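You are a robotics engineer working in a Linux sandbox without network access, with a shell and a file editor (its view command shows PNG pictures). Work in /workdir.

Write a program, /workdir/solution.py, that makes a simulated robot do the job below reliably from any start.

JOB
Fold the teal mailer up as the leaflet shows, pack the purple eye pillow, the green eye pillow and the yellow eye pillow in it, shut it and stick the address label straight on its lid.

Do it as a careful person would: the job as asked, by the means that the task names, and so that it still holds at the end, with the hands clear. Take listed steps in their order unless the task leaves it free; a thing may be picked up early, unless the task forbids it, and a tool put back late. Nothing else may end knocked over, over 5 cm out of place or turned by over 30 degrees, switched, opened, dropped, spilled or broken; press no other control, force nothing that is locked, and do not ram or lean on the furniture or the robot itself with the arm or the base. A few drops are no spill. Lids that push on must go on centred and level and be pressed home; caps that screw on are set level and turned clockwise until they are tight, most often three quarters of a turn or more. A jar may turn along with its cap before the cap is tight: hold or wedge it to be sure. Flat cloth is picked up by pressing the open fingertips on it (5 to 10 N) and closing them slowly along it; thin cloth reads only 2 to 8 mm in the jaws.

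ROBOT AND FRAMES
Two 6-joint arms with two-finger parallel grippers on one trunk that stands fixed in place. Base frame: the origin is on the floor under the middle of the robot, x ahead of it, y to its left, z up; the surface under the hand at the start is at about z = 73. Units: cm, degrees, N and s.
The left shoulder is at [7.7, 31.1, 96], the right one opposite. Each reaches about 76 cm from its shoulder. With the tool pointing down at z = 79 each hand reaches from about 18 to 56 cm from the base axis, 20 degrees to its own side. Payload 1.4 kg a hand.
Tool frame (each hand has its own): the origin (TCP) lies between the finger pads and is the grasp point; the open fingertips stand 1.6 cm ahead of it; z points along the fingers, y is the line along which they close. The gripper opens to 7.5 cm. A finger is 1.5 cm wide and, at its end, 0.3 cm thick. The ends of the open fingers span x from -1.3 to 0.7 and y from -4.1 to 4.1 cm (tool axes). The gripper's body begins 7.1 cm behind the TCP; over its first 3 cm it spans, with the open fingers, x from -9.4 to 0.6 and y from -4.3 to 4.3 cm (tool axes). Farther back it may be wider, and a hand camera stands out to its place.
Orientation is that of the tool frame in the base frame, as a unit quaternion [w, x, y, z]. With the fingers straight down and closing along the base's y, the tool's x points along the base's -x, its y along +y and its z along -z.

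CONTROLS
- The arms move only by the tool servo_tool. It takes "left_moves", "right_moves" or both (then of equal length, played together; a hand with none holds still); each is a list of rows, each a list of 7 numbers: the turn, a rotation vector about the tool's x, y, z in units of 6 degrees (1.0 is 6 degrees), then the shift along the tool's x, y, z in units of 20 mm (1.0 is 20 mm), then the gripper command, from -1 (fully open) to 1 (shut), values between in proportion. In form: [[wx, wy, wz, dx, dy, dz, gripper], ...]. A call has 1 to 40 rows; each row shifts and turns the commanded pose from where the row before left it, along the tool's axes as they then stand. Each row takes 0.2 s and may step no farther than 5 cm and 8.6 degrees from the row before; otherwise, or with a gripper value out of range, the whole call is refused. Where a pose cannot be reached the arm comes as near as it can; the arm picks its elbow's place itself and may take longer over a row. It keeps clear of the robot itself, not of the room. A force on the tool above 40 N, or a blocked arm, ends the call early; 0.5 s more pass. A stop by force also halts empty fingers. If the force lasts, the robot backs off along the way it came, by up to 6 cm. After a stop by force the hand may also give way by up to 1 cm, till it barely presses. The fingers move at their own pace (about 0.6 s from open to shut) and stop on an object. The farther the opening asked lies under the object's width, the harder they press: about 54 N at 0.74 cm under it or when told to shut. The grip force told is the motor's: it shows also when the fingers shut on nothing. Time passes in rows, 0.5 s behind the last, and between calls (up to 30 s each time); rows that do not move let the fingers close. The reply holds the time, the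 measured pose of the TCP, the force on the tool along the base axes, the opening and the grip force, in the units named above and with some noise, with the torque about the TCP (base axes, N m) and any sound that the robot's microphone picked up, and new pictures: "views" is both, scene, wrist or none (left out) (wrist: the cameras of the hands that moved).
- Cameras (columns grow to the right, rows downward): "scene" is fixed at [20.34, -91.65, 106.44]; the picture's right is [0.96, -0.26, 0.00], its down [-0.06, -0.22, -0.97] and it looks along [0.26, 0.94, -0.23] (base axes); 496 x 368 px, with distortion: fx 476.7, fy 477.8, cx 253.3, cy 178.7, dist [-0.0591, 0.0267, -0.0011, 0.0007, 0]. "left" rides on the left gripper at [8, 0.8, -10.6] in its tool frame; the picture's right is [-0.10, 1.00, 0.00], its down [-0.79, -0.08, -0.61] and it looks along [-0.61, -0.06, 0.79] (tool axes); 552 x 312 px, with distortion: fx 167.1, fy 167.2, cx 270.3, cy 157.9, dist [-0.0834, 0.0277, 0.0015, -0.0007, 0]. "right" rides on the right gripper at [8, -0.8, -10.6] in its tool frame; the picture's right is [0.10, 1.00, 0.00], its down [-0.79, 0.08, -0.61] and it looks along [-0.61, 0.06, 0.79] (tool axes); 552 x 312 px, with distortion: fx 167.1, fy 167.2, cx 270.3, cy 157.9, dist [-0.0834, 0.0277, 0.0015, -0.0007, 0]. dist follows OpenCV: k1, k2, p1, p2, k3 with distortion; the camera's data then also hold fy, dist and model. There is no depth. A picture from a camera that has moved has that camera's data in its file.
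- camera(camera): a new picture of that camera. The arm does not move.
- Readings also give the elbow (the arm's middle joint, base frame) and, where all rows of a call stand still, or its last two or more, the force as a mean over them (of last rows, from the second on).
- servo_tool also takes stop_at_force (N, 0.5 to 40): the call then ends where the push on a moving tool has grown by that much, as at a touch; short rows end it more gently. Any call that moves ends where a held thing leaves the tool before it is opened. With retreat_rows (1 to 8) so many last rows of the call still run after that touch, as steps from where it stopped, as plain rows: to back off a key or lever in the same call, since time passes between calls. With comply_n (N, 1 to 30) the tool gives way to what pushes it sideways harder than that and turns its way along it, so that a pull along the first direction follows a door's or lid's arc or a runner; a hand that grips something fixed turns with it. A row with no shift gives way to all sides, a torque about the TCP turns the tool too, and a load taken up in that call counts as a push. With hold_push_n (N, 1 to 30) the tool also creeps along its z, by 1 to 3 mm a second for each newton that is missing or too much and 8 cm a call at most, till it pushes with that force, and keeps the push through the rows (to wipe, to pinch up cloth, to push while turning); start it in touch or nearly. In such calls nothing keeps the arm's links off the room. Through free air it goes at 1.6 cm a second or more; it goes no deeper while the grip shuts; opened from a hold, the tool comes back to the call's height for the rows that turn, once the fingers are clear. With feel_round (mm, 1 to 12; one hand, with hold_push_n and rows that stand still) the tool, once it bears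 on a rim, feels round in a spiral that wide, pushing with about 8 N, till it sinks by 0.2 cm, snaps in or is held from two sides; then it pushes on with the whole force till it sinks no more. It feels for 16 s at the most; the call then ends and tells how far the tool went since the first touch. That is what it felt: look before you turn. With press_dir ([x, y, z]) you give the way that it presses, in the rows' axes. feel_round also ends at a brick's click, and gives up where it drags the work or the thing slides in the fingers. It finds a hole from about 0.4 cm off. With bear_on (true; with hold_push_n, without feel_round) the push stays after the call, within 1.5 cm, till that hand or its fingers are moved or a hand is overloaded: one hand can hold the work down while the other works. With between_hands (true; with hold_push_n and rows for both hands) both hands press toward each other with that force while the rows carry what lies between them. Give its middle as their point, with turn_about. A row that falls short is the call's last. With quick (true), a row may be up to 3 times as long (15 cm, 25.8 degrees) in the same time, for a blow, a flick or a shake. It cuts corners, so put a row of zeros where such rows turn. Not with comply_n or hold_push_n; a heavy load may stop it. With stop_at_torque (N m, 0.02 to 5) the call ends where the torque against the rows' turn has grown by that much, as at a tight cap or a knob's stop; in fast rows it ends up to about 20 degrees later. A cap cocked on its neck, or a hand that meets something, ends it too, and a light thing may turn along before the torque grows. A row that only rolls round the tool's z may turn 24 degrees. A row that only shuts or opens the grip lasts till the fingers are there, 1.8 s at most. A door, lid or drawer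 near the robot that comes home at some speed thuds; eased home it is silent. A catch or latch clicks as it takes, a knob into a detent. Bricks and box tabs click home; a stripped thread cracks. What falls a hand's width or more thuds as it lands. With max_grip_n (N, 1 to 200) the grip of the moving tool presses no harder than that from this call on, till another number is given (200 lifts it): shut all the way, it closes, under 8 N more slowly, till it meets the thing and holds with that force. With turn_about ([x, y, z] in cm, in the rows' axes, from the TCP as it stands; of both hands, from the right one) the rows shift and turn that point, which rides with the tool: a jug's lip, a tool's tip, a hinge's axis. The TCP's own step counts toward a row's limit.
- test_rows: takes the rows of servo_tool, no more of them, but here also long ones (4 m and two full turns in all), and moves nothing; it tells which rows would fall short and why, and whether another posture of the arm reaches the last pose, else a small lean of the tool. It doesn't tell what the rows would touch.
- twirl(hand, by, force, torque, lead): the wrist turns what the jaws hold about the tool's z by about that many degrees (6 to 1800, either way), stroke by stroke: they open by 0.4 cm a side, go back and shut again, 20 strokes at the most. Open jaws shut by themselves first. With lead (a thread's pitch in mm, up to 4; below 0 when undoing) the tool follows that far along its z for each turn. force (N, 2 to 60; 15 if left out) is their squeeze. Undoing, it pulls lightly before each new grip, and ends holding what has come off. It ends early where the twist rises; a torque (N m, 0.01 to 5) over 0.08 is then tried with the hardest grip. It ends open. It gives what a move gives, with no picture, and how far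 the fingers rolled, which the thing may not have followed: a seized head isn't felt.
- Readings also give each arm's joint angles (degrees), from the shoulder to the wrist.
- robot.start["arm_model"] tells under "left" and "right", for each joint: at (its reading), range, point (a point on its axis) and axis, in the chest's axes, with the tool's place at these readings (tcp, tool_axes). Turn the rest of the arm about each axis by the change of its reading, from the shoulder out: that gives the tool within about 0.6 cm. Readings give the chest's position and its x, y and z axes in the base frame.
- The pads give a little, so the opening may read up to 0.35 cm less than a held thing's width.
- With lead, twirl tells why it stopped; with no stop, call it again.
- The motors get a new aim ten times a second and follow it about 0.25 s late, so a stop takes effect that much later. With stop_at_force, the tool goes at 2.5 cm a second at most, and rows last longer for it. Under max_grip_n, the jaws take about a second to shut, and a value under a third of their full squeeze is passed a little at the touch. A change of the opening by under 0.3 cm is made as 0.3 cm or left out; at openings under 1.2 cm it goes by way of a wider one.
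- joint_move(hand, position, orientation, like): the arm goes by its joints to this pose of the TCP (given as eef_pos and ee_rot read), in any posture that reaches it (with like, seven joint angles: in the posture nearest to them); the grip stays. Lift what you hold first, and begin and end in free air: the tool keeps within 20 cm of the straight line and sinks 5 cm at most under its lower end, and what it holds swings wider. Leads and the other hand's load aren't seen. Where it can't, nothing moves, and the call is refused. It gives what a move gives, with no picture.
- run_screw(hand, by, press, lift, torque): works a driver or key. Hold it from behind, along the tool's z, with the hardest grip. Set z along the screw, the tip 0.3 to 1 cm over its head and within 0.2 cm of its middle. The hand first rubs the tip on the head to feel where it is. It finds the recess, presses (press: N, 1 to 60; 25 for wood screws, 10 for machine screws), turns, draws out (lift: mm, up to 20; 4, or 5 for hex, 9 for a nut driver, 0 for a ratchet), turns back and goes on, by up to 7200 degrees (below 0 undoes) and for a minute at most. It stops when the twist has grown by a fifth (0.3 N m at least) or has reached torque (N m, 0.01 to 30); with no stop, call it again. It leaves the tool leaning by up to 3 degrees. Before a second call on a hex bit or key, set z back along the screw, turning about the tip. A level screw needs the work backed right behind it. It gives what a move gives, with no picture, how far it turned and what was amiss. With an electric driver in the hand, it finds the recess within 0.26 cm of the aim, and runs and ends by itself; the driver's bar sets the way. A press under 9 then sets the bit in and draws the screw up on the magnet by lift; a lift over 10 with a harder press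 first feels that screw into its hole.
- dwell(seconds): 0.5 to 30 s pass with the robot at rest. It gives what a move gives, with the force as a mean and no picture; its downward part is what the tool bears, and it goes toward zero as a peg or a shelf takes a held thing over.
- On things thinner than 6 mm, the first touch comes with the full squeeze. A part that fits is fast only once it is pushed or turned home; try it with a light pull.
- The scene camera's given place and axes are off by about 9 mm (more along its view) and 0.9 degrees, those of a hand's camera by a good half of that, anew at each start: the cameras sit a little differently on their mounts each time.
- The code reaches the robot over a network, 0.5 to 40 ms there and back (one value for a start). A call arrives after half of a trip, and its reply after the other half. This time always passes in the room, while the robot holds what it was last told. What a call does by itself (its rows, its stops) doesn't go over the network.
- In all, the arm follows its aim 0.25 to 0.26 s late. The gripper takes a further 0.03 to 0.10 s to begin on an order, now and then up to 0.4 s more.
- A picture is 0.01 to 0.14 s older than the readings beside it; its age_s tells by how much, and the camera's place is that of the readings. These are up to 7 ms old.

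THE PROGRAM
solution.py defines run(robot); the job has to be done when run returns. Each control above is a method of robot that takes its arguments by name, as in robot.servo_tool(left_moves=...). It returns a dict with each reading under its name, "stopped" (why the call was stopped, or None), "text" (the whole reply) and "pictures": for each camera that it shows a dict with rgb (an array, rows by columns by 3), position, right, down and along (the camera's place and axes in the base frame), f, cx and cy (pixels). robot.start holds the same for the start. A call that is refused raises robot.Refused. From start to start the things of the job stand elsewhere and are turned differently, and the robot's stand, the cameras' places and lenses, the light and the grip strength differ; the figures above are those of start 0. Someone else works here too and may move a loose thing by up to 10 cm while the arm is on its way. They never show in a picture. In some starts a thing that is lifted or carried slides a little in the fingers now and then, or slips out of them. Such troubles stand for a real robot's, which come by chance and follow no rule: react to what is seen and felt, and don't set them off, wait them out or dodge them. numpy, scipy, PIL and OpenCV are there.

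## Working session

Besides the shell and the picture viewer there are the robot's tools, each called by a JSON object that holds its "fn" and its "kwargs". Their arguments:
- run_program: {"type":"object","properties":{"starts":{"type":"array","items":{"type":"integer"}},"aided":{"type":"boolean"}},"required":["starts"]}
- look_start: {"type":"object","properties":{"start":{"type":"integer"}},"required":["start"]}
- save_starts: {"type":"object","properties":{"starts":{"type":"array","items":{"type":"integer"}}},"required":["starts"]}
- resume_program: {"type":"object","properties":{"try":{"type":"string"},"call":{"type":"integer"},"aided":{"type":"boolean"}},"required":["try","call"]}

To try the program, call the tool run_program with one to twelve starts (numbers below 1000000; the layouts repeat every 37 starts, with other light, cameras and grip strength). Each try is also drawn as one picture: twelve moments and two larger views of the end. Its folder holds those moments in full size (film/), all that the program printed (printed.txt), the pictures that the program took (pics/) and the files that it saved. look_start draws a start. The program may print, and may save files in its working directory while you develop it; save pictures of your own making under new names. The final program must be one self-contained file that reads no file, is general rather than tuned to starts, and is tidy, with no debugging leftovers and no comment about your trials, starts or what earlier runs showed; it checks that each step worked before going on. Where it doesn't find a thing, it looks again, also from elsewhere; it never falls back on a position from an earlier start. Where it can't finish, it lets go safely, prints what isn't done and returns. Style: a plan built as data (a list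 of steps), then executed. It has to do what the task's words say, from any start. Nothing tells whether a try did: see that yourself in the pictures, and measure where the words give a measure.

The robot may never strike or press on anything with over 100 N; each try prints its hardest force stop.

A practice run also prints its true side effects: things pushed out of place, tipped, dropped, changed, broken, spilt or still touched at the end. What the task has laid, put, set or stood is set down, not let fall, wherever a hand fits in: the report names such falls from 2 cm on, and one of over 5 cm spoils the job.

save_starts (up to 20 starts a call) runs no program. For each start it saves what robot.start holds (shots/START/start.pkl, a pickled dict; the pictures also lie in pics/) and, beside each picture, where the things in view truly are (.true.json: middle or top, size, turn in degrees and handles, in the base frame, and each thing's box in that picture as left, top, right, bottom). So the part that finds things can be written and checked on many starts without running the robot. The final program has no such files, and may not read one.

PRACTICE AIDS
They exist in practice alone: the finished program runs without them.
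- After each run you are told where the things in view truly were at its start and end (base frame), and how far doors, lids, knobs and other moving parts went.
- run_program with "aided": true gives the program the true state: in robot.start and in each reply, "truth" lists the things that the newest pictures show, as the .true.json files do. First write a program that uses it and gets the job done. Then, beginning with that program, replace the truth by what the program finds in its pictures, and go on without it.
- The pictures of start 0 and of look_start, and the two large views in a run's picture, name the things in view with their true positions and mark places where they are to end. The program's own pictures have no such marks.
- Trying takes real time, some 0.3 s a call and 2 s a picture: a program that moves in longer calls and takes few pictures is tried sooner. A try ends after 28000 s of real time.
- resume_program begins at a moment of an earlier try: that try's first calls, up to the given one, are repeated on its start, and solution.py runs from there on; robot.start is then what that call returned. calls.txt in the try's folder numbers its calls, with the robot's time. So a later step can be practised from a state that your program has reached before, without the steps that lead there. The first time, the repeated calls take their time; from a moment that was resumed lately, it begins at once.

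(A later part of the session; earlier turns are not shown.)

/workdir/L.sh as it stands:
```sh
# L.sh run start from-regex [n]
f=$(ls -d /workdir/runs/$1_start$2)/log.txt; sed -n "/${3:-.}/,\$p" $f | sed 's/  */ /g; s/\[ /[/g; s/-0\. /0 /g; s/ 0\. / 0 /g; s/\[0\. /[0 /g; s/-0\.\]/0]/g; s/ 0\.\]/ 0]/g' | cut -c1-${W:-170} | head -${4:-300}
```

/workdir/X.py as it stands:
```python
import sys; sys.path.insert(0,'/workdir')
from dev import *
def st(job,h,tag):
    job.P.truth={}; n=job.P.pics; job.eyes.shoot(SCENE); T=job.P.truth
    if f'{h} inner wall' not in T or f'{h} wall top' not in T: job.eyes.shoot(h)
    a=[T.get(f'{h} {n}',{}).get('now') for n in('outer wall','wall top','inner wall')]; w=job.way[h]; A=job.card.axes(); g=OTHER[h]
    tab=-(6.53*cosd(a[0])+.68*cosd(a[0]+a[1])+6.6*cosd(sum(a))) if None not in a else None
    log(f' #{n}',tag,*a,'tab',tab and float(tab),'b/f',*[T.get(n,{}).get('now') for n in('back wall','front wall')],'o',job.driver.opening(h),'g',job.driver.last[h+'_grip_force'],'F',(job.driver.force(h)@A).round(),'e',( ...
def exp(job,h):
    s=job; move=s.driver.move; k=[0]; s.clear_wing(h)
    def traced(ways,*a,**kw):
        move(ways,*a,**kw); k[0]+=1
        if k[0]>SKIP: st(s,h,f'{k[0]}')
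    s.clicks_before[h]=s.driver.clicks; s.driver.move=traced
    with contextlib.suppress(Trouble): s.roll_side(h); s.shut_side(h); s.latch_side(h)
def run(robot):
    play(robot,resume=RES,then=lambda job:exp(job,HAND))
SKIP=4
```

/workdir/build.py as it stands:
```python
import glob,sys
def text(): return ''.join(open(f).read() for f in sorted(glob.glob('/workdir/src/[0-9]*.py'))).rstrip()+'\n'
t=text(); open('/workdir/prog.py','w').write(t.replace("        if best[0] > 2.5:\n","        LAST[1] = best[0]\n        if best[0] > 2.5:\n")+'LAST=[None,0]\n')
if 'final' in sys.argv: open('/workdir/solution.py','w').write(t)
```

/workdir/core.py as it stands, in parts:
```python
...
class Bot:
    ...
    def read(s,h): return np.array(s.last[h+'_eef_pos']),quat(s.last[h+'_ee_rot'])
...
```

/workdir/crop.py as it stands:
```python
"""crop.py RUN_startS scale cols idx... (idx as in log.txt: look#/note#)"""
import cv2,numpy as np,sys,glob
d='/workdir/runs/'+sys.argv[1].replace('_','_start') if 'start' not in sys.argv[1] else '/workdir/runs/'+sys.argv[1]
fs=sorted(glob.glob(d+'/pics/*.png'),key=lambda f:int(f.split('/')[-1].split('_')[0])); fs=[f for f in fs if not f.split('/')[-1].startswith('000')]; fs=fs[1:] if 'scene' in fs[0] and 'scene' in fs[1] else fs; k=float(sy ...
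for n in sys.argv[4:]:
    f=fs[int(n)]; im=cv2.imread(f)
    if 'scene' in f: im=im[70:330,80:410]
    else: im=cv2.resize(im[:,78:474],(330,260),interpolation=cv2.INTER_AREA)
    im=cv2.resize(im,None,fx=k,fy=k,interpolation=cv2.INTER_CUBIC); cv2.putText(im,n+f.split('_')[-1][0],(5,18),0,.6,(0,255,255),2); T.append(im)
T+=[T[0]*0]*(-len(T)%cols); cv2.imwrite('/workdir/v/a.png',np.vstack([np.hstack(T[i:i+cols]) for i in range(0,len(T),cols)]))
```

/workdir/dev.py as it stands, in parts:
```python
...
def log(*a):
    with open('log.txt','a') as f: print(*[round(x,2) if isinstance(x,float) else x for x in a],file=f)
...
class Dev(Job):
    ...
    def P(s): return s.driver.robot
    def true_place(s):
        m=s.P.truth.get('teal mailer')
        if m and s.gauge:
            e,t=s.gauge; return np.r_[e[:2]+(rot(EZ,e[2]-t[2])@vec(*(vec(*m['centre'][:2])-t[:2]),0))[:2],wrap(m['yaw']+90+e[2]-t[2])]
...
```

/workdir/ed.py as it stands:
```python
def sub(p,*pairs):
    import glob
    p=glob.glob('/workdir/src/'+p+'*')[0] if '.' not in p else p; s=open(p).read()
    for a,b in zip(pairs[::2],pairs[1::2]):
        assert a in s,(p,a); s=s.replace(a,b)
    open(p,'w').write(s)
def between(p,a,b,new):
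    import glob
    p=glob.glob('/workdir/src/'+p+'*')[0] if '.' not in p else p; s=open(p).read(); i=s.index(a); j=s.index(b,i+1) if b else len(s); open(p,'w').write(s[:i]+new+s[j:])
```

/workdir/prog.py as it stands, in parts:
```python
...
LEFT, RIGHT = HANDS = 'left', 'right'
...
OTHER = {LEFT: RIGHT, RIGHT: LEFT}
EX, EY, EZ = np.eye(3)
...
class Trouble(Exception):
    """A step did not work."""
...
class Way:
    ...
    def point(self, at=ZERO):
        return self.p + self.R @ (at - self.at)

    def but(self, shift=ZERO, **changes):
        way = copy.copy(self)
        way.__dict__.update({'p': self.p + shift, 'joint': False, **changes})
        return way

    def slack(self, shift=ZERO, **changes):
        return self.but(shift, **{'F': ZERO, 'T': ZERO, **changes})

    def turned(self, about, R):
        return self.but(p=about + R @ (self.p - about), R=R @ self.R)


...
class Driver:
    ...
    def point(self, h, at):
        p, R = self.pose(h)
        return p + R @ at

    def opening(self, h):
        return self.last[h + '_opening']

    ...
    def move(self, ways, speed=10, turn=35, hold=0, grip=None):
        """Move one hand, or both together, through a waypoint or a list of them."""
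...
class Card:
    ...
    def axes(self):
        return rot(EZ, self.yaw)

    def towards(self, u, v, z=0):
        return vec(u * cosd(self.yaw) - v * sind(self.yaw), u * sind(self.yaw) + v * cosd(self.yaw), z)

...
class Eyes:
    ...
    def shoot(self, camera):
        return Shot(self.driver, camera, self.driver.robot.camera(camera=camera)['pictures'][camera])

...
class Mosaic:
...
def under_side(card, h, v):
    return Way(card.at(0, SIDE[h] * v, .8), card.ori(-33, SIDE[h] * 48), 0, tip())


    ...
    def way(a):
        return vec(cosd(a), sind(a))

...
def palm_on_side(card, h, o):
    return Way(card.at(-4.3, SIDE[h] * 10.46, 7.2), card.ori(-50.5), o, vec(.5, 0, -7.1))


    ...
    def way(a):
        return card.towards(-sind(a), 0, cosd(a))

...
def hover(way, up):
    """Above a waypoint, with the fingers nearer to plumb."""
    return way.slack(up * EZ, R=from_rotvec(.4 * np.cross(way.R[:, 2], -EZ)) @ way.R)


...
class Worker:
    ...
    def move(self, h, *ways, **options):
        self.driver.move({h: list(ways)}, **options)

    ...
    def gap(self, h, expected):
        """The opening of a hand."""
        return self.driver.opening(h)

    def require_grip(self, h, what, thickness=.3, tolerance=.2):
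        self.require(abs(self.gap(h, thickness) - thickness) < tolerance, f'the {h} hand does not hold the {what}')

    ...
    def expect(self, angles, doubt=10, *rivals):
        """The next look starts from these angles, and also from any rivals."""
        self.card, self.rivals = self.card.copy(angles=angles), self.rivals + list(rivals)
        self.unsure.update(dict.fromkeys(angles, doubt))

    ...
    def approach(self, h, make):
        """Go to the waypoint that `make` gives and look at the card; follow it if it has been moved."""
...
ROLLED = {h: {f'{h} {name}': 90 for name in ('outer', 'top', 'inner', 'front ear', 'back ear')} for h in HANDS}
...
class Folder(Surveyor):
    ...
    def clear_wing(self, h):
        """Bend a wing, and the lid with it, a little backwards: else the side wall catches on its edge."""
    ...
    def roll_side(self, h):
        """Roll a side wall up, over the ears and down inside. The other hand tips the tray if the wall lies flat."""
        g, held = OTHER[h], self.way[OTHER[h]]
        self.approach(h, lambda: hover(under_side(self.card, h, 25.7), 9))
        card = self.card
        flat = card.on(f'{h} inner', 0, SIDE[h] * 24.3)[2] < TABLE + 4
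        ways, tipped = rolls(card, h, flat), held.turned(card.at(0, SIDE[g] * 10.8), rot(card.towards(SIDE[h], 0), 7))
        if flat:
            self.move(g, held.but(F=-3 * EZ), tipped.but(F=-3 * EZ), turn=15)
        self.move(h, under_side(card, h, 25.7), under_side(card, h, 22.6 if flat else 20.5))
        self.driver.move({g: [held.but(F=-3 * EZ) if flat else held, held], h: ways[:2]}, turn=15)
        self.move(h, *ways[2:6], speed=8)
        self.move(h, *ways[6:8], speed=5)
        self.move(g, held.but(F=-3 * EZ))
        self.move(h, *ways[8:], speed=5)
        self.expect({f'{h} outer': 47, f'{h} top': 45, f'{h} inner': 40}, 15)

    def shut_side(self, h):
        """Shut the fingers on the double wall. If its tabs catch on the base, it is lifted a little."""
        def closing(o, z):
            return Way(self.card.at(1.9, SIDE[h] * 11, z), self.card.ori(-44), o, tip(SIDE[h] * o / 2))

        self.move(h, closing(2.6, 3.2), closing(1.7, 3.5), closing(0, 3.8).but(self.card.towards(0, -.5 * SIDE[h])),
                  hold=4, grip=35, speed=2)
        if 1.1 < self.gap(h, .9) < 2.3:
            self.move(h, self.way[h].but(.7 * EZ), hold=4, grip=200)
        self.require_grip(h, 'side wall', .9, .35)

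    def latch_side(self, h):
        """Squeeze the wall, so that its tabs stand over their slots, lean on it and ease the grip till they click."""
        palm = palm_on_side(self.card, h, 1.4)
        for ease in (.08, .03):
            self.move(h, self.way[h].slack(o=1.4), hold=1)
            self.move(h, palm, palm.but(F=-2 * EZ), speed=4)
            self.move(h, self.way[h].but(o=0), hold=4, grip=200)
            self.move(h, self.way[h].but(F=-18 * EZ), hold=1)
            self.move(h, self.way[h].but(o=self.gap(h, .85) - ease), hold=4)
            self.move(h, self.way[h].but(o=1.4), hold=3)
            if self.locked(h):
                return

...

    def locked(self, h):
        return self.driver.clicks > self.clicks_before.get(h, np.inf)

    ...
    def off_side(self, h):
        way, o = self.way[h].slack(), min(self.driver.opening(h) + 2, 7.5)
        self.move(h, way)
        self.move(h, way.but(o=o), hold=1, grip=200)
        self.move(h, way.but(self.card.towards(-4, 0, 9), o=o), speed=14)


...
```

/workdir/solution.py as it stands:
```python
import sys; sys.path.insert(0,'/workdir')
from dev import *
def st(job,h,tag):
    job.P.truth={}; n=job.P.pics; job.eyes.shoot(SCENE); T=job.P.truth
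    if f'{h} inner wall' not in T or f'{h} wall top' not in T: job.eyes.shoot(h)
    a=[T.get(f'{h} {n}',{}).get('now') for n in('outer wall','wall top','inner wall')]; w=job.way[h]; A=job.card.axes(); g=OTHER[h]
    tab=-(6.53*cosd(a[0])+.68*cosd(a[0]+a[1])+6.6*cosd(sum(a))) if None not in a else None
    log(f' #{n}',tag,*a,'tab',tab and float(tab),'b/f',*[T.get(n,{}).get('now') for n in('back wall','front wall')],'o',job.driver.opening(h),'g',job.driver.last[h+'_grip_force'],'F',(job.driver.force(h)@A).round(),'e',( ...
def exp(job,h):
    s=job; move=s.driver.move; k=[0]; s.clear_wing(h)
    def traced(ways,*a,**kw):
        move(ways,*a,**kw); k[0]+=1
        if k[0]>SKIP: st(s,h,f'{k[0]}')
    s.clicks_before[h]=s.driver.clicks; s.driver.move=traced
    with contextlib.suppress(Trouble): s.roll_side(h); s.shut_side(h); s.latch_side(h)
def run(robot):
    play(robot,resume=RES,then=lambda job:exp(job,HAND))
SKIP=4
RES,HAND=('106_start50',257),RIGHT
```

```bash
cd /workdir; ls runs/115_start50/pics | grep png | head -12 | tr '\n' ' '; python3 - <<'E'
import cv2,numpy as np,glob
fs=sorted(glob.glob('/workdir/runs/115_start50/pics/*.png'),key=lambda f:int(f.split('/')[-1].split('_')[0]))
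fs=[f for f in fs if 'scene' in f][-20:]
print([f[-14:] for f in fs])
E
python3 crop.py 115_50 2.4 2 2 3 5 7
```

```text
296_scene.png 301_right.png 302_scene.png 307_scene.png 309_scene.png 311_scene.png 313_scene.png 314_scene.png 315_right.png 317_scene.png 319_scene.png 321_scene.png ['/302_scene.png', '/307_scene.png', '/309_scene.png', '/311_scene.png', '/313_scene.png', '/314_scene.png', '/317_scene.png', '/319_scene.png', '/321_scene.png', '/323_scene.png', '/325_scene.png', '/327_scene.png', '/329_scene.png', '/331_scene.png', '/333_scene.png', '/335_scene.png', '/337_scene.png', '/339_scene.png', '/341_scene.png', '/342_scene.png']
```

View /workdir/v/a.png

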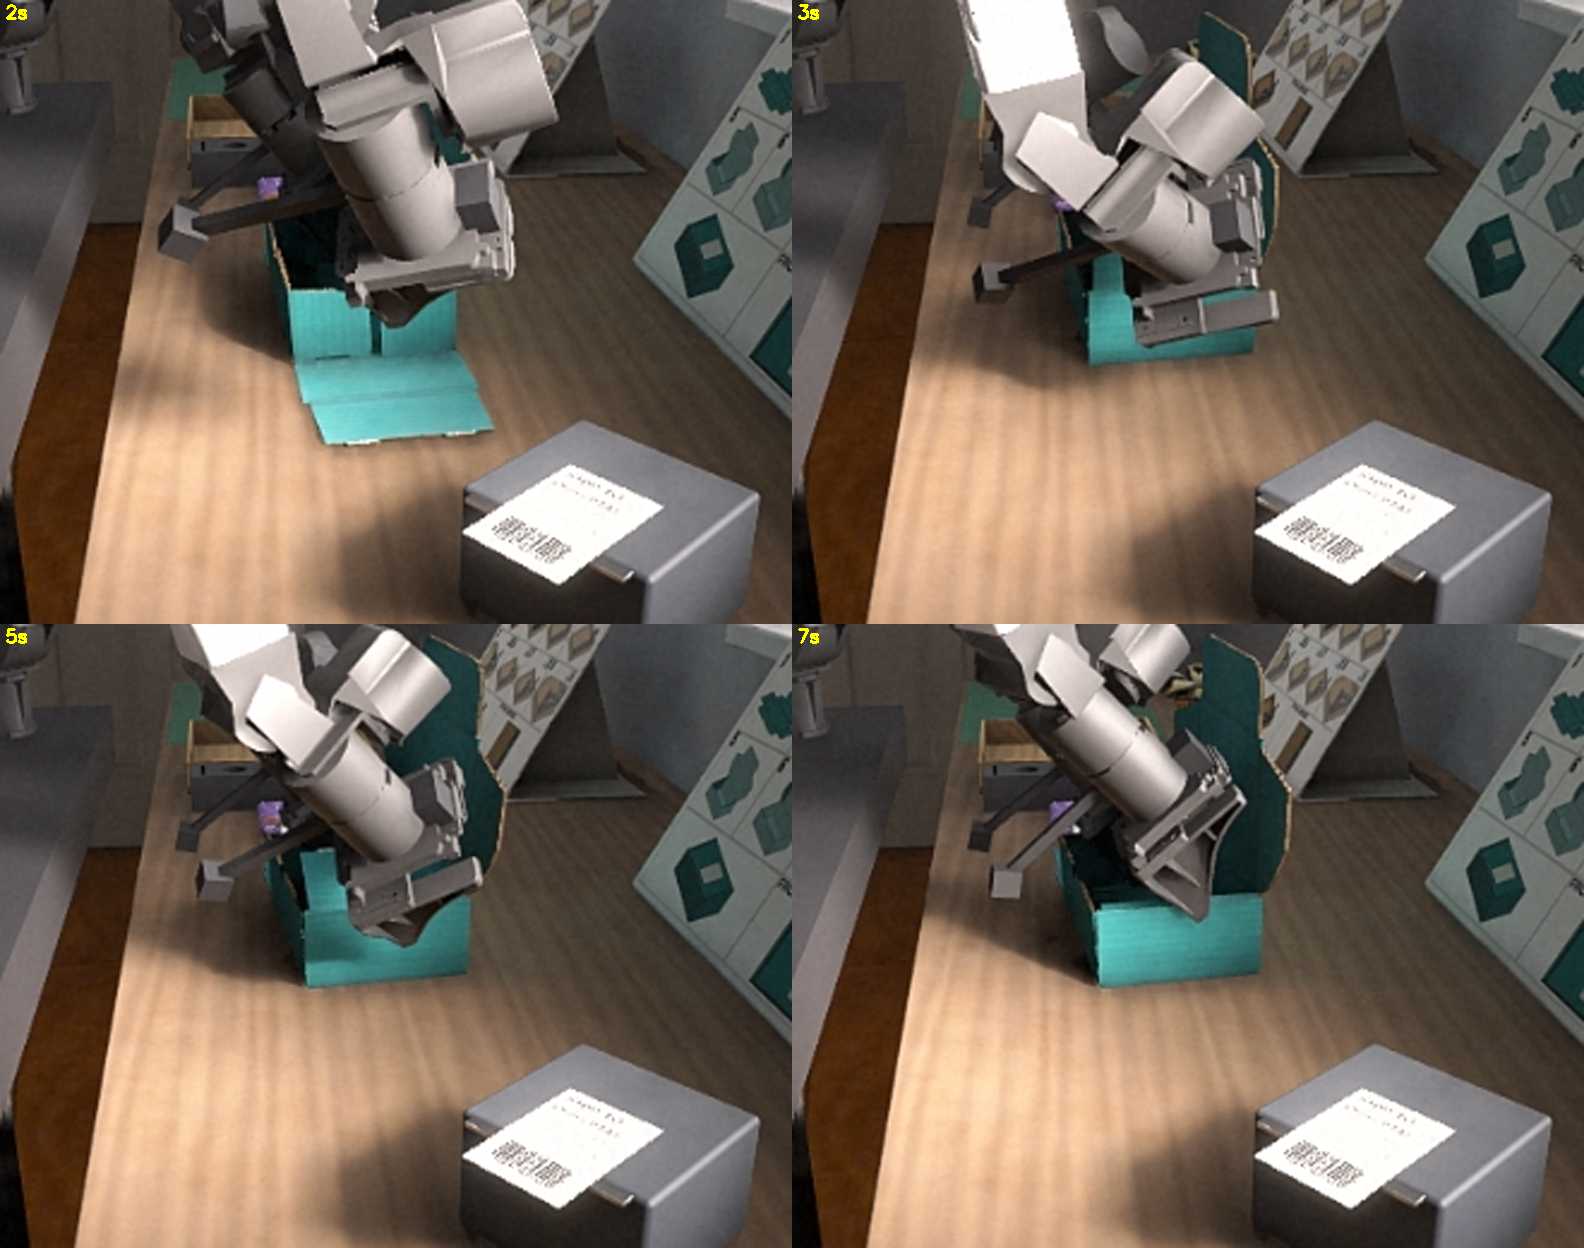

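```bash
cd /workdir; cat > /tmp/e.py <<'E'
from ed import *
sub('8b',"""        self.move(h, *ways[6:8], speed=5)
        self.move(g, held.but(F=-3 * EZ))
        self.move(h, *ways[8:], speed=5)
""","""        self.move(h, *ways[6:], speed=5)
""")
between('8b','    def latch_side','    def locked','''    def press_side(self, h, ease, force):
        """Squeeze the wall, so that its tabs stand over their slots, lean on it and ease the grip till they sink."""
        palm = palm_on_side(self.card, h, 1.4)
        self.move(h, palm.but(.3 * EZ), speed=4, hold=1)
        self.move(h, self.way[h].but(o=0), hold=4, grip=200)
        self.require_grip(h, 'side wall', 1.1, .5)
        self.move(h, palm.but(o=0, F=-force * EZ), hold=1)
        self.move(h, self.way[h].but(o=self.gap(h, .85) - ease), hold=4)
        self.move(h, self.way[h].but(o=1.4, F=-14 * EZ), hold=3)

    def latch_side(self, h):
        """The ears are let loose meanwhile: else the back wall may lean in under the top of the side wall."""
        held = self.way[OTHER[h]]
        self.move(h, self.way[h].slack(o=1.4), hold=2)
        if h == RIGHT:
            self.move(LEFT, held.but(o=1.2), hold=2)
        for ease, force in ((.08, 18), (.07, 18), (.11, 21), (.07, 21), (.14, 21)):
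            if not self.locked(h):
                with contextlib.suppress(Trouble):
                    self.press_side(h, ease, force)
        self.move(OTHER[h], held, hold=3, grip=200)

    def lock_side(self, h):
        self.clicks_before.setdefault(h, self.driver.clicks)
        for _ in range(3):
            self.roll_side(h)
            with contextlib.suppress(Trouble):
                self.shut_side(h)
                self.latch_side(h)
            self.move(h, self.way[h].slack(.8 * EZ))
            self.move(h, self.way[h].but(o=max(self.driver.opening(h), 2.5)), hold=2, grip=200)
            if self.locked(h):
                return self.expect(ROLLED[h], 2)
            self.off_side(h)
        raise Trouble(f'the {h} side wall does not lock')

''')
sub('8b',"self.require_grip(h, 'side wall', .9, .35)\n\n    def press","self.require_grip(h, 'side wall', 1.1, .5)\n\n    def press")
sub('X.py',"SKIP=4","SKIP=6")
E
PYTHONPATH=. python3 /tmp/e.py; python3 build.py; (cat X.py; echo "RES,HAND=('106_start50',257),RIGHT") > solution.py
```

```text
(no output)
```

{"fn": "resume_program", "kwargs": {"try": "106_start50", "call": 257, "aided": true}}

```text
start 50: the program ran to its end; ended at 462 s after 73 calls; force stops 0; side effects: order box is still touched; order box left front ear is still touched; order box left back ear is still touched; order box right side is still touched; order box right inner is still touched; order box left side is still touched; picture: runs/116_start50/film.png
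truly, at the start (base frame, cm): teal mailer middle [37.0, -2.6, 73.1], turned -97.0 degrees; eye pillow middle [27.6, 24.1, 73.9], turned -179.0 degrees; teal mailer inside top [37.4, -2.7, 73.3], turned -97.0 degrees; eye pillow middle [56.9, 20.0, 73.9], turned 16.0 degrees; eye pillow middle [44.4, 24.1, 73.9], turned 70.0 degrees; address label middle [45.3, -45.7, 80.5], turned -53.0 degrees; teal mailer right outer wall middle [35.3, -16.6, 73.1], turned to 0.0 degrees (shut 90.0, open 0.0); teal mailer right front ear middle [25.7, -14.8, 73.1], turned to -0.0 degrees (shut 90.0, open 0.0); teal mailer front wall middle [27.2, -1.4, 73.1], turned to 0.0 degrees (shut 90.0, open 0.0); teal mailer right wall top middle [34.9, -20.2, 73.1], turned to 0.0 degrees (shut 90.0, open 0.0); foam insert middle [36.7, 43.5, 75.3], turned -89.0 degrees; teal mailer right inner wall middle [34.4, -23.7, 73.1], turned to 0.0 degrees (shut 90.0, open 0.0); teal mailer right back ear middle [45.1, -17.2, 73.1], turned to 0.0 degrees (shut 90.0, open 0.0); teal mailer back wall middle [46.8, -3.8, 73.1], turned to -0.0 degrees (shut 90.0, open 0.0); gift tray middle [36.7, 62.0, 75.1], turned -90.0 degrees; teal mailer left front ear middle [28.9, 11.9, 73.1], turned to -0.0 degrees (shut 90.0, open 0.0)
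truly, at the end (base frame, cm): teal mailer middle [40.6, 1.0, 73.1], turned -86.0 degrees; eye pillow middle [35.6, 33.3, 73.9], turned 178.0 degrees; eye pillow middle [52.9, 31.1, 73.9], turned 10.0 degrees; eye pillow middle [44.2, 33.1, 73.9], turned 1.0 degrees; address label middle [45.3, -45.7, 80.5], turned -53.0 degrees; teal mailer right inner wall middle [41.2, -8.8, 76.7], turned to 100.2 degrees (shut 90.0, open 0.0); teal mailer right outer wall middle [41.3, -9.9, 76.4], turned to 89.4 degrees (shut 90.0, open 0.0); teal mailer right wall top middle [41.3, -9.6, 79.8], turned to 72.8 degrees (shut 90.0, open 0.0); teal mailer right back ear middle [45.3, -9.3, 76.6], turned to 89.5 degrees (shut 90.0, open 0.0); teal mailer left outer wall middle [39.7, 15.0, 73.1], turned to 0.0 degrees (shut 90.0, open 0.0); teal mailer left front ear middle [35.9, 11.2, 76.6], turned to 88.8 degrees (shut 90.0, open 0.0); teal mailer right front ear middle [37.3, -9.8, 76.6], turned to 89.5 degrees (shut 90.0, open 0.0); teal mailer left back ear middle [43.9, 11.7, 76.6], turned to 89.8 degrees (shut 90.0, open 0.0); teal mailer left wall top middle [39.5, 18.6, 73.2], turned to 0.0 degrees (shut 90.0, open 0.0); teal mailer left inner wall middle [39.2, 22.1, 73.2], turned to -0.1 degrees (shut 90.0, open 0.0); teal mailer back wall middle [47.6, 1.4, 76.4], turned to 83.7 degrees (shut 90.0, open 0.0)
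truly, parts that move: teal mailer right outer wall turns from 90 (shut) to 0 (open) degrees: 0 at the start, 0 to 90.4 on the way, 89.4 at the end; teal mailer right front ear turns from 90 (shut) to 0 (open) degrees: -0 at the start, -0 to 90.9 on the way, 89.5 at the end; teal mailer front wall turns from 90 (shut) to 0 (open) degrees: 0 at the start, 0 to 86.9 on the way, 83.6 at the end; teal mailer right wall top turns from 90 (shut) to 0 (open) degrees: 0 at the start, 0 to 72.9 on the way, 72.8 at the end; teal mailer right inner wall turns from 90 (shut) to 0 (open) degrees: 0 at the start, 0 to 117.7 on the way, 100.2 at the end; teal mailer right back ear turns from 90 (shut) to 0 (open) degrees: 0 at the start, 0 to 91.9 on the way, 89.5 at the end; teal mailer back wall turns from 90 (shut) to 0 (open) degrees: -0 at the start, -0 to 92 on the way, 83.7 at the end; teal mailer left front ear turns from 90 (shut) to 0 (open) degrees: -0 at the start, -0 to 88.8 on the way, 88.8 at the end
```

```bash
cd /workdir; sh L.sh 116 50 ; (cat X.py; echo "RES,HAND=('106_start60',353),LEFT") > solution.py
```

```text
 look#0 r 220/25 [39.4 0.5 3.1] err [-0.1 0.1 0.6] front=87(83) back=92 Lfe=88 Lbe=88 Lw=12 
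 note#2 rolled [40.1 1.2 5.5] 0 back=91 Ro=90 Rt=65 Ri=44 Rw=-7
 right err [1.8 0.8 2.6] rot [3. -4.8 -0.1] o 3.22 F [-1. -2. 8.]
 #4 7 90.3 63.4 115.4 tab 0.75 b/f 91.3 None o 0.88 g 30.9 F [2. 1. 3.] e [1.6 0.6 1.8] oth [-1. 1. 15.]
 shut [0.88, 0.88]
 #5 8 89.2 59.2 102.9 tab 2.6 b/f 91.3 None o 1.4 g 1.5 F [1. 1. 3.] e [1.5 0.8 1.7] oth [-2. 1. 15.]
 #6 9 89.0 59.1 102.9 tab 2.61 b/f 84.3 None o 1.42 g 2.0 F [0 1. 2.] e [1.5 0.7 1.7] oth [1. 0 14.]
 #7 10 89.6 59.4 111.3 tab 1.65 b/f 84.2 None o 1.4 g 2.0 F [1. 2. 2.] e [0.7 0.5 1. ] oth [1. 0 15.]
 #8 11 90.3 62.0 117.7 tab 0.64 b/f 84.2 None o 0.85 g 58.5 F [1. 3. 2.] e [0.6 0.3 0.9] oth [0 0 14.]
 #9 12 90.3 62.1 117.6 tab 0.64 b/f 84.2 None o 0.83 g 58.8 F [-7. -1. 24.] e [0.4 0.3 0.9] oth [2. 1. 12.]
 #10 13 90.3 62.0 117.7 tab 0.64 b/f 84.1 None o 0.88 g 14.1 F [-2. 1. 17.] e [0.4 0.3 0.4] oth [0 1. 15.]
 #11 14 90.3 69.0 111.0 tab 0.64 b/f 84.0 None o 1.48 g 4.8 F [0 0 11.] e [0 0 -0.2] oth [0 2. 14.]
 #12 15 90.0 62.2 113.7 tab 1.07 b/f 83.8 None o 1.4 g 0.9 F [0 2. -2.] e [0 0.3 0.2] oth [0 1. 16.]
 #13 16 90.2 63.3 116.5 tab 0.63 b/f 83.8 None o 0.85 g 59.3 F [2. 3. 0] e [-0.1 0.2 0.2] oth [0 1. 15.]
 #14 17 90.2 63.6 116.2 tab 0.63 b/f 83.8 None o 0.83 g 58.7 F [-3. 1. 19.] e [-0.3 0.1 0.2] oth [1. 0 12.]
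 #15 18 90.2 63.9 115.9 tab 0.63 b/f 83.8 None o 0.9 g 10.3 F [-2. 1. 14.] e [-0.3 0.1 -0.1] oth [0 2. 15.]
 #16 19 90.3 69.6 105.0 tab 1.26 b/f 83.7 83.5 o 1.42 g 1.1 F [-2. 0 14.] e [-0.3 0.4 -0.2] oth [0 1. 15.]
 #17 20 89.7 64.5 109.2 tab 1.34 b/f 83.6 83.6 o 1.42 g 0.2 F [3. 3. 0] e [-0.2 0.5 0 ] oth [-2. 0 16.]
 #18 21 90.1 65.7 114.2 tab 0.63 b/f 83.6 None o 0.85 g 46.9 F [1. 1. 0] e [-0.3 0.3 -0.1] oth [0 1. 15.]
 #19 22 90.1 65.6 114.2 tab 0.64 b/f 83.6 None o 0.85 g 46.3 F [-3. 1. 20.] e [-0.7 0 -0.2] oth [1. 1. 12.]
 #20 23 90.1 66.0 113.9 tab 0.63 b/f 83.6 None o 0.88 g 14.5 F [-3. 1. 18.] e [-0.6 0.1 -0.3] oth [1. 0 13.]
 #21 24 89.6 66.8 107.4 tab 1.29 b/f 83.6 None o 1.39 g 0.1 F [-1. 3. 10.] e [-0.5 0.3 -0.1] oth [0 0 16.]
 #22 25 89.8 63.1 111.1 tab 1.27 b/f 83.6 None o 1.4 g 0.7 F [0 1. -1.] e [-0.3 0.3 0.1] oth [-1. 2. 16.]
 #23 26 90.2 64.3 115.5 tab 0.64 b/f 83.6 None o 0.85 g 59.9 F [1. 3. 0] e [-0.4 0.2 0 ] oth [0 2. 16.]
 #24 27 90.1 64.6 115.2 tab 0.64 b/f 83.6 None o 0.85 g 58.8 F [-6. 2. 23.] e [-0.7 0 0 ] oth [1. 1. 11.]
 #25 28 90.0 68.7 111.3 tab 0.63 b/f 83.6 83.6 o 0.92 g 10.6 F [-2. 2. 16.] e [-0.6 0 -0.3] oth [0 1. 15.]
 #26 29 89.6 70.8 104.0 tab 1.24 b/f 83.6 83.6 o 1.4 g 0.1 F [-2. 1. 13.] e [-0.5 0.2 -0.2] oth [-1. 0 14.]
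 #27 30 89.6 65.7 108.2 tab 1.32 b/f 83.6 83.6 o 1.42 g 1.1 F [1. 1. -2.] e [-0.3 0.3 -0.2] oth [-1. 2. 17.]
 #28 31 90.0 67.1 112.9 tab 0.63 b/f 83.6 None o 0.85 g 59.0 F [1. 4. 1.] e [-0.3 0.1 -0.2] oth [-1. 1. 16.]
 #29 32 90.0 67.3 112.7 tab 0.63 b/f 83.6 None o 0.85 g 59.2 F [-4. 3. 22.] e [-0.6 0 -0.2] oth [1. 1. 12.]
 #30 33 90.0 68.0 112.0 tab 0.63 b/f 83.6 None o 0.88 g 15.0 F [-3. 2. 21.] e [-0.6 0 -0.3] oth [0 0 14.]
 #31 34 89.4 72.9 100.1 tab 1.45 b/f 83.6 None o 1.48 g 4.3 F [-3. 2. 15.] e [-0.5 0.2 -0.2] oth [0 1. 14.]
 #32 35 89.4 72.8 100.2 tab 1.45 b/f 83.7 None o 1.48 g 4.9 F [-1. 1. 14.] e [-0.5 0.2 -0.2] oth [-1. 2. 14.]
 latch [0.85, 0.83, 0.85, 0.83, 0.85, 0.85, 0.85, 0.85, 0.85, 0.85]
 note#33 latched [39.9 1. 4.5] 0 back=84 Ro=89 Rt=73 Ri=100
 right err [-0.5 0.2 -0.2] rot [0.6 0.2 1.3] o 1.48 F [-1. 1. 14.]
```

{"fn": "resume_program", "kwargs": {"try": "106_start60", "call": 353, "aided": true}}

```text
start 60: the program ran to its end; ended at 548 s after 33 calls; force stops 0; side effects: order box right side is still touched; order box right inner is still touched; order box left roll is still touched; picture: runs/117_start60/film.png
truly, at the start (base frame, cm): teal mailer middle [43.5, -7.7, 73.1], turned -117.0 degrees; eye pillow middle [37.7, 26.5, 73.9], turned -89.0 degrees; teal mailer inside top [43.9, -7.9, 73.3], turned -117.0 degrees; eye pillow middle [63.2, 25.2, 73.9], turned 35.0 degrees; eye pillow middle [64.9, 11.2, 73.9], turned 134.0 degrees; address label middle [61.7, -40.8, 80.5], turned -109.0 degrees; teal mailer left front ear middle [40.9, 8.8, 73.1], turned to -0.0 degrees (shut 90.0, open 0.0); tear bar middle [38.5, -73.0, 75.4], turned -90.0 degrees; guide rod middle [43.4, -73.0, 75.0],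 turned -90.0 degrees; teal mailer front wall middle [34.7, -3.3, 73.1], turned to 0.0 degrees (shut 90.0, open 0.0); bar holder middle [40.7, -73.0, 74.0], turned -90.0 degrees; teal mailer left outer wall middle [49.9, 4.9, 73.1], turned to 0.0 degrees (shut 90.0, open 0.0); teal mailer left wall top middle [51.5, 8.1, 73.1], turned to 0.0 degrees (shut 90.0, open 0.0); teal mailer left inner wall middle [53.1, 11.3, 73.1], turned to 0.0 degrees (shut 90.0, open 0.0); teal mailer right inner wall middle [34.0, -26.6, 73.1], turned to 0.0 degrees (shut 90.0, open 0.0); cheek plate middle [56.7, -69.6, 76.4], turned -90.0 degrees
truly, at the end (base frame, cm): teal mailer middle [39.2, -10.0, 73.1], turned -94.0 degrees; eye pillow middle [34.1, 26.9, 73.9], turned 180.0 degrees; eye pillow middle [63.2, 25.2, 73.9], turned 35.0 degrees; eye pillow middle [42.8, 27.1, 73.9], turned -172.0 degrees; address label middle [61.7, -40.8, 80.5], turned -109.0 degrees; teal mailer left outer wall middle [39.9, 0.8, 76.4], turned to 89.9 degrees (shut 90.0, open 0.0); teal mailer right outer wall middle [38.6, -20.8, 76.4], turned to 90.0 degrees (shut 90.0, open 0.0); teal mailer left wall top middle [39.9, 0.5, 79.6], turned to 90.3 degrees (shut 90.0, open 0.0); teal mailer left front ear middle [36.2, 0.7, 76.4], turned to 89.6 degrees (shut 90.0, open 0.0); teal mailer right front ear middle [34.9, -20.2, 76.4], turned to 89.6 degrees (shut 90.0, open 0.0); teal mailer left lid wing middle [46.9, 1.7, 86.3], turned to -3.6 degrees (shut 90.0, open 0.0); teal mailer back wall middle [46.0, -10.4, 76.4], turned to 88.3 degrees (shut 90.0, open 0.0); teal mailer front wall middle [32.5, -9.6, 76.4], turned to 88.3 degrees (shut 90.0, open 0.0); teal mailer right lid wing middle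 [45.3, -22.5, 86.3], turned to -0.9 degrees (shut 90.0, open 0.0); teal mailer lid middle [46.0, -10.4, 86.1], turned to 2.5 degrees (shut 90.0, open 0.0); teal mailer tuck flap middle [45.9, -10.4, 95.5], turned to 0.1 degrees (shut 90.0, open 0.0)
truly, parts that move: teal mailer left front ear turns from 90 (shut) to 0 (open) degrees: -0 at the start, -0 to 90 on the way, 89.6 at the end; teal mailer front wall turns from 90 (shut) to 0 (open) degrees: 0 at the start, 0 to 88.3 on the way, 88.3 at the end; teal mailer left outer wall turns from 90 (shut) to 0 (open) degrees: 0 at the start, 0 to 90.4 on the way, 89.9 at the end; teal mailer left wall top turns from 90 (shut) to 0 (open) degrees: 0 at the start, 0 to 99.6 on the way, 90.3 at the end; teal mailer left inner wall turns from 90 (shut) to 0 (open) degrees: 0 at the start, -0.1 to 111.3 on the way, 89.9 at the end; teal mailer right inner wall turns from 90 (shut) to 0 (open) degrees: 0 at the start, 0 to 90 on the way, 89.6 at the end; teal mailer right outer wall turns from 90 (shut) to 0 (open) degrees: 89.7 at the start, 89.6 to 90.3 on the way, 90 at the end; teal mailer right back ear turns from 90 (shut) to 0 (open) degrees: 89.6 at the start, 89.6 to 89.8 on the way, 89.6 at the end
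```

```bash
cd /workdir; sh L.sh 117 60
```

```text
 look#0 l 239/25 [39.6 -9.4 -1.8] err [-0.1 -0.2 -0.3] front=88(92) back=88 Ro=90(109) 
 note#2 rolled [39.9 -9.5 -2.4] 0 front=88 back=88 Lt=100 Li=36 Lw=-4 Ro=90 Rt=91 Ri=90
 left err [0.3 -0.4 0.8] rot [-0.3 -1.2 -0.3] o 3.2 F [-3. 2. 4.]
 #4 7 89.2 82.4 85.1 tab 2.1 b/f 87.7 87.8 o 1.48 g 30.7 F [-1. 1. 0] e [0.2 -0.6 0.3] oth [0 0 14.]
 #5 8 89.6 71.0 104.1 tab 1.21 b/f 87.7 87.9 o 1.06 g 57.9 F [-1. 0 -1.] e [0.2 -0.5 0 ] oth [0 -2. 14.]
 shut [1.48, 1.06]
 #6 9 89.2 74.9 95.4 tab 1.77 b/f 87.7 87.9 o 1.39 g 1.4 F [0 -1. -1.] e [0.2 -0.5 0.1] oth [-1. -1. 13.]
 #7 10 89.3 74.7 97.0 tab 1.61 b/f 87.7 87.8 o 1.42 g 4.1 F [-3. 1. 5.] e [-0.1 -0.5 1. ] oth [0 1. 13.]
 #8 11 90.0 68.9 111.2 tab 0.62 b/f 87.8 87.9 o 0.85 g 57.9 F [-4. 1. 7.] e [-0.1 -0.4 0.9] oth [0 -1. 13.]
 #9 12 90.3 68.7 111.3 tab 0.63 b/f 87.8 87.9 o 0.85 g 58.0 F [-8. 4. 26.] e [-0.3 -0.4 0.9] oth [1. -1. 11.]
 !! heard: click, click
 #10 13 89.8 84.4 96.0 tab 0.63 b/f 88.1 88.1 o 0.92 g 14.6 F [-4. 1. 19.] e [-0.3 -0.3 -0.1] oth [-1. -1. 13.]
 #11 14 89.9 90.3 89.9 tab 0.66 b/f 88.2 88.2 o 1.42 g 0.1 F [-1. 1. 14.] e [-0.4 -0.2 -0.4] oth [0 -2. 14.]
 #12 15 89.9 90.3 89.9 tab 0.66 b/f 88.3 88.3 o 1.42 g 0.5 F [-2. 0 16.] e [-0.4 -0.2 -0.4] oth [-1. -1. 13.]
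 latch [0.85, 0.85]
 note#13 latched [40. -9.6 -3.4] 0 front=88 back=88 Lw=-4 Ro=90 Rt=91 Ri=90
 left err [-0.4 -0.2 -0.4] rot [1. -0.4 -0.4] o 1.42 F [-2. 0 16.]
```

```bash
cd /workdir; grep -h "look#.*front=" runs/106*/log.txt | grep -o "front=8[0-9]" | sort | uniq -c; python3 - <<'E'
s=open('X.py').read()
i=s.index("def exp"); j=s.index("def run")
s=s[:i]+'''def sl(s,tag):
    s.P.truth={}; s.eyes.shoot(SCENE); s.eyes.shoot(RIGHT); T=s.P.truth; w=s.way[LEFT]; A=s.card.axes()
    log('  ',tag,'b/f',*[T.get(n,{}).get('now') for n in('back wall','front wall')],'tip',((s.driver.point(LEFT,tip())-s.card.centre)@A).round(2).tolist(),'F',(s.driver.force(LEFT)@A).round(),'o',s.driver.opening(LEFT),s.true_place())
def exp(job,h):
    s=job; s.clear_wing(h); s.approach(h, lambda: hover(under_side(s.card, h, 25.7), 9)); held=s.way[LEFT]; sl(s,'start')
    for z in (0,.2,.4,.6): s.move(LEFT,held.slack(z*EZ),hold=1); sl(s,f'slack {z}')
    s.move(LEFT,held,hold=1); sl(s,'press')
    for a in (6,12):
        s.move(LEFT,held.slack().turned(held.p+s.card.towards(-1.9,0,2.3),rot(s.card.towards(0,-1),a)),hold=1); sl(s,f'pitch {a}')
    s.move(LEFT,s.way[LEFT].but(F=-13*EZ),hold=1); sl(s,'press')
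    s.move(LEFT,held,hold=1); sl(s,'back')
    s.move(LEFT,held.turned(held.p,rot(s.card.towards(0,1),10)),hold=1); sl(s,'upright')
    s.move(LEFT,held.turned(held.p,rot(s.card.towards(0,1),20)),hold=1); sl(s,'upright')
    s.move(LEFT,held,hold=1); sl(s,'back')
'''+s[j:]
open('Y.py','w').write(s)
E
(cat Y.py; echo "RES,HAND=('106_start50',257),RIGHT") > solution.py
```

```text
     10 front=84
      9 front=85
     69 front=86
     95 front=87
     24 front=88
```

{"fn": "resume_program", "kwargs": {"try": "106_start50", "call": 257, "aided": true}}

```text
start 50: the program ran to its end; ended at 419 s after 44 calls; force stops 0; side effects: order box is still touched; order box left front ear is still touched; order box left back ear is still touched; order box left side is still touched; picture: runs/118_start50/film.png
truly, at the start (base frame, cm): teal mailer middle [37.0, -2.6, 73.1], turned -97.0 degrees; eye pillow middle [27.6, 24.1, 73.9], turned -179.0 degrees; teal mailer inside top [37.4, -2.7, 73.3], turned -97.0 degrees; eye pillow middle [56.9, 20.0, 73.9], turned 16.0 degrees; eye pillow middle [44.4, 24.1, 73.9], turned 70.0 degrees; address label middle [45.3, -45.7, 80.5], turned -53.0 degrees; teal mailer right outer wall middle [35.3, -16.6, 73.1], turned to 0.0 degrees (shut 90.0, open 0.0); teal mailer right front ear middle [25.7, -14.8, 73.1], turned to -0.0 degrees (shut 90.0, open 0.0); teal mailer front wall middle [27.2, -1.4, 73.1], turned to 0.0 degrees (shut 90.0, open 0.0); teal mailer right wall top middle [34.9, -20.2, 73.1], turned to 0.0 degrees (shut 90.0, open 0.0); foam insert middle [36.7, 43.5, 75.3], turned -89.0 degrees; teal mailer right inner wall middle [34.4, -23.7, 73.1], turned to 0.0 degrees (shut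 90.0, open 0.0); teal mailer right back ear middle [45.1, -17.2, 73.1], turned to 0.0 degrees (shut 90.0, open 0.0); teal mailer back wall middle [46.8, -3.8, 73.1], turned to -0.0 degrees (shut 90.0, open 0.0); gift tray middle [36.7, 62.0, 75.1], turned -90.0 degrees; teal mailer left front ear middle [28.9, 11.9, 73.1], turned to -0.0 degrees (shut 90.0, open 0.0)
truly, at the end (base frame, cm): teal mailer middle [40.1, 0.6, 73.2], turned -88.0 degrees; eye pillow middle [35.6, 33.3, 73.9], turned 178.0 degrees; eye pillow middle [52.9, 31.1, 73.9], turned 10.0 degrees; eye pillow middle [44.2, 33.1, 73.9], turned 1.0 degrees; address label middle [45.3, -45.7, 80.5], turned -53.0 degrees; teal mailer left outer wall middle [39.6, 14.7, 73.2], turned to 0.5 degrees (shut 90.0, open 0.0); teal mailer left back ear middle [43.3, 11.4, 76.2], turned to 87.9 degrees (shut 90.0, open 0.0); teal mailer left front ear middle [35.9, 11.2, 76.5], turned to 87.6 degrees (shut 90.0, open 0.0); teal mailer left wall top middle [39.5, 18.3, 73.2], turned to 0.0 degrees (shut 90.0, open 0.0); teal mailer left inner wall middle [39.4, 21.8, 73.2], turned to -0.1 degrees (shut 90.0, open 0.0); teal mailer right inner wall middle [40.7, -20.6, 73.4], turned to -0.0 degrees (shut 90.0, open 0.0); teal mailer front wall middle [33.2, 0.4, 76.4], turned to 86.5 degrees (shut 90.0, open 0.0); teal mailer back wall middle [46.6, 0.9, 76.5], turned to 91.9 degrees (shut 90.0, open 0.0); teal mailer left lid wing middle [45.7, 13.0, 86.3], turned to 7.0 degrees (shut 90.0, open 0.0); teal mailer right wall top middle [40.6, -17.0, 73.3], turned to 0.7 degrees (shut 90.0, open 0.0); teal mailer lid middle [46.4, 0.9, 86.3], turned to -1.5 degrees (shut 90.0, open 0.0)
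truly, parts that move: teal mailer right outer wall turns from 90 (shut) to 0 (open) degrees: 0 at the start, 0 to 0 on the way, 0 at the end; teal mailer right front ear turns from 90 (shut) to 0 (open) degrees: -0 at the start, -0 to 87.2 on the way, 86.7 at the end; teal mailer front wall turns from 90 (shut) to 0 (open) degrees: 0 at the start, 0 to 87.1 on the way, 86.5 at the end; teal mailer right wall top turns from 90 (shut) to 0 (open) degrees: 0 at the start, 0 to 0.7 on the way, 0.7 at the end; teal mailer right inner wall turns from 90 (shut) to 0 (open) degrees: 0 at the start, 0 to 0 on the way, -0 at the end; teal mailer right back ear turns from 90 (shut) to 0 (open) degrees: 0 at the start, 0 to 91.9 on the way, 86.4 at the end; teal mailer back wall turns from 90 (shut) to 0 (open) degrees: -0 at the start, -0 to 92 on the way, 91.9 at the end; teal mailer left front ear turns from 90 (shut) to 0 (open) degrees: -0 at the start, -0 to 88 on the way, 87.6 at the end
```

```bash
cd /workdir; sh L.sh 118 50
```

```text
 look#0 r 220/25 [39.4 0.5 3.1] err [-0.1 0.1 0.6] front=87(83) back=92 Lfe=88 Lbe=88 Lw=12 
 start b/f 92.0 86.9 tip [0.98, 10.48, 0.28] F [-3. 0 16.] o 0.22 [39.5 0.5 2.5]
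 slack 0 b/f 91.9 86.8 tip [1.78, 10.37, 0.72] F [-1. 0 2.] o 0.22 [39.7 0.4 2.5]
 slack 0.2 b/f 91.9 86.8 tip [1.73, 10.46, 0.73] F [-1. 0 0] o 0.22 [39.6 0.5 1.5]
 slack 0.4 b/f 91.9 86.8 tip [1.49, 10.48, 0.8] F [0 0 0] o 0.22 [39.5 0.7 2.5]
 slack 0.6 b/f 91.9 86.8 tip [1.51, 10.52, 0.97] F [0 0 0] o 0.22 [39.4 0.7 2.5]
 press b/f 91.9 86.7 tip [0.87, 10.57, 0.32] F [-2. 1. 15.] o 0.22 [39.1 0.7 1.5]
 pitch 6 b/f 92.0 87.1 tip [1.28, 10.41, 1.11] F [-5. 2. 12.] o 0.22 [39.1 0.6 1.5]
 pitch 12 b/f 92.0 87.1 tip [1.29, 10.28, 1.81] F [-9. 6. 20.] o 0.23 [39.1 0.4 0.5]
 force[287] left [-7. 5. 33.]
 press b/f 92.0 87.1 tip [0.93, 10.35, 1.0] F [-7. 5. 33.] o 0.23 [39.2 0.4 0.5]
 back b/f 91.7 86.6 tip [1.02, 10.45, 0.32] F [-2. 2. 12.] o 0.22 [39.2 0.5 1.5]
 upright b/f 91.5 84.4 tip [0.84, 10.54, 0.34] F [-2. 0 12.] o 0.22 [39.2 0.5 1.5]
 upright b/f 91.5 83.0 tip [0.83, 10.56, 0.64] F [-3. 1. 13.] o 0.22 [39.3 0.5 1.5]
 back b/f 91.9 86.5 tip [0.91, 10.42, 0.37] F [4. -1. 10.] o 0.23 [39.4 0.6 2.5]
```

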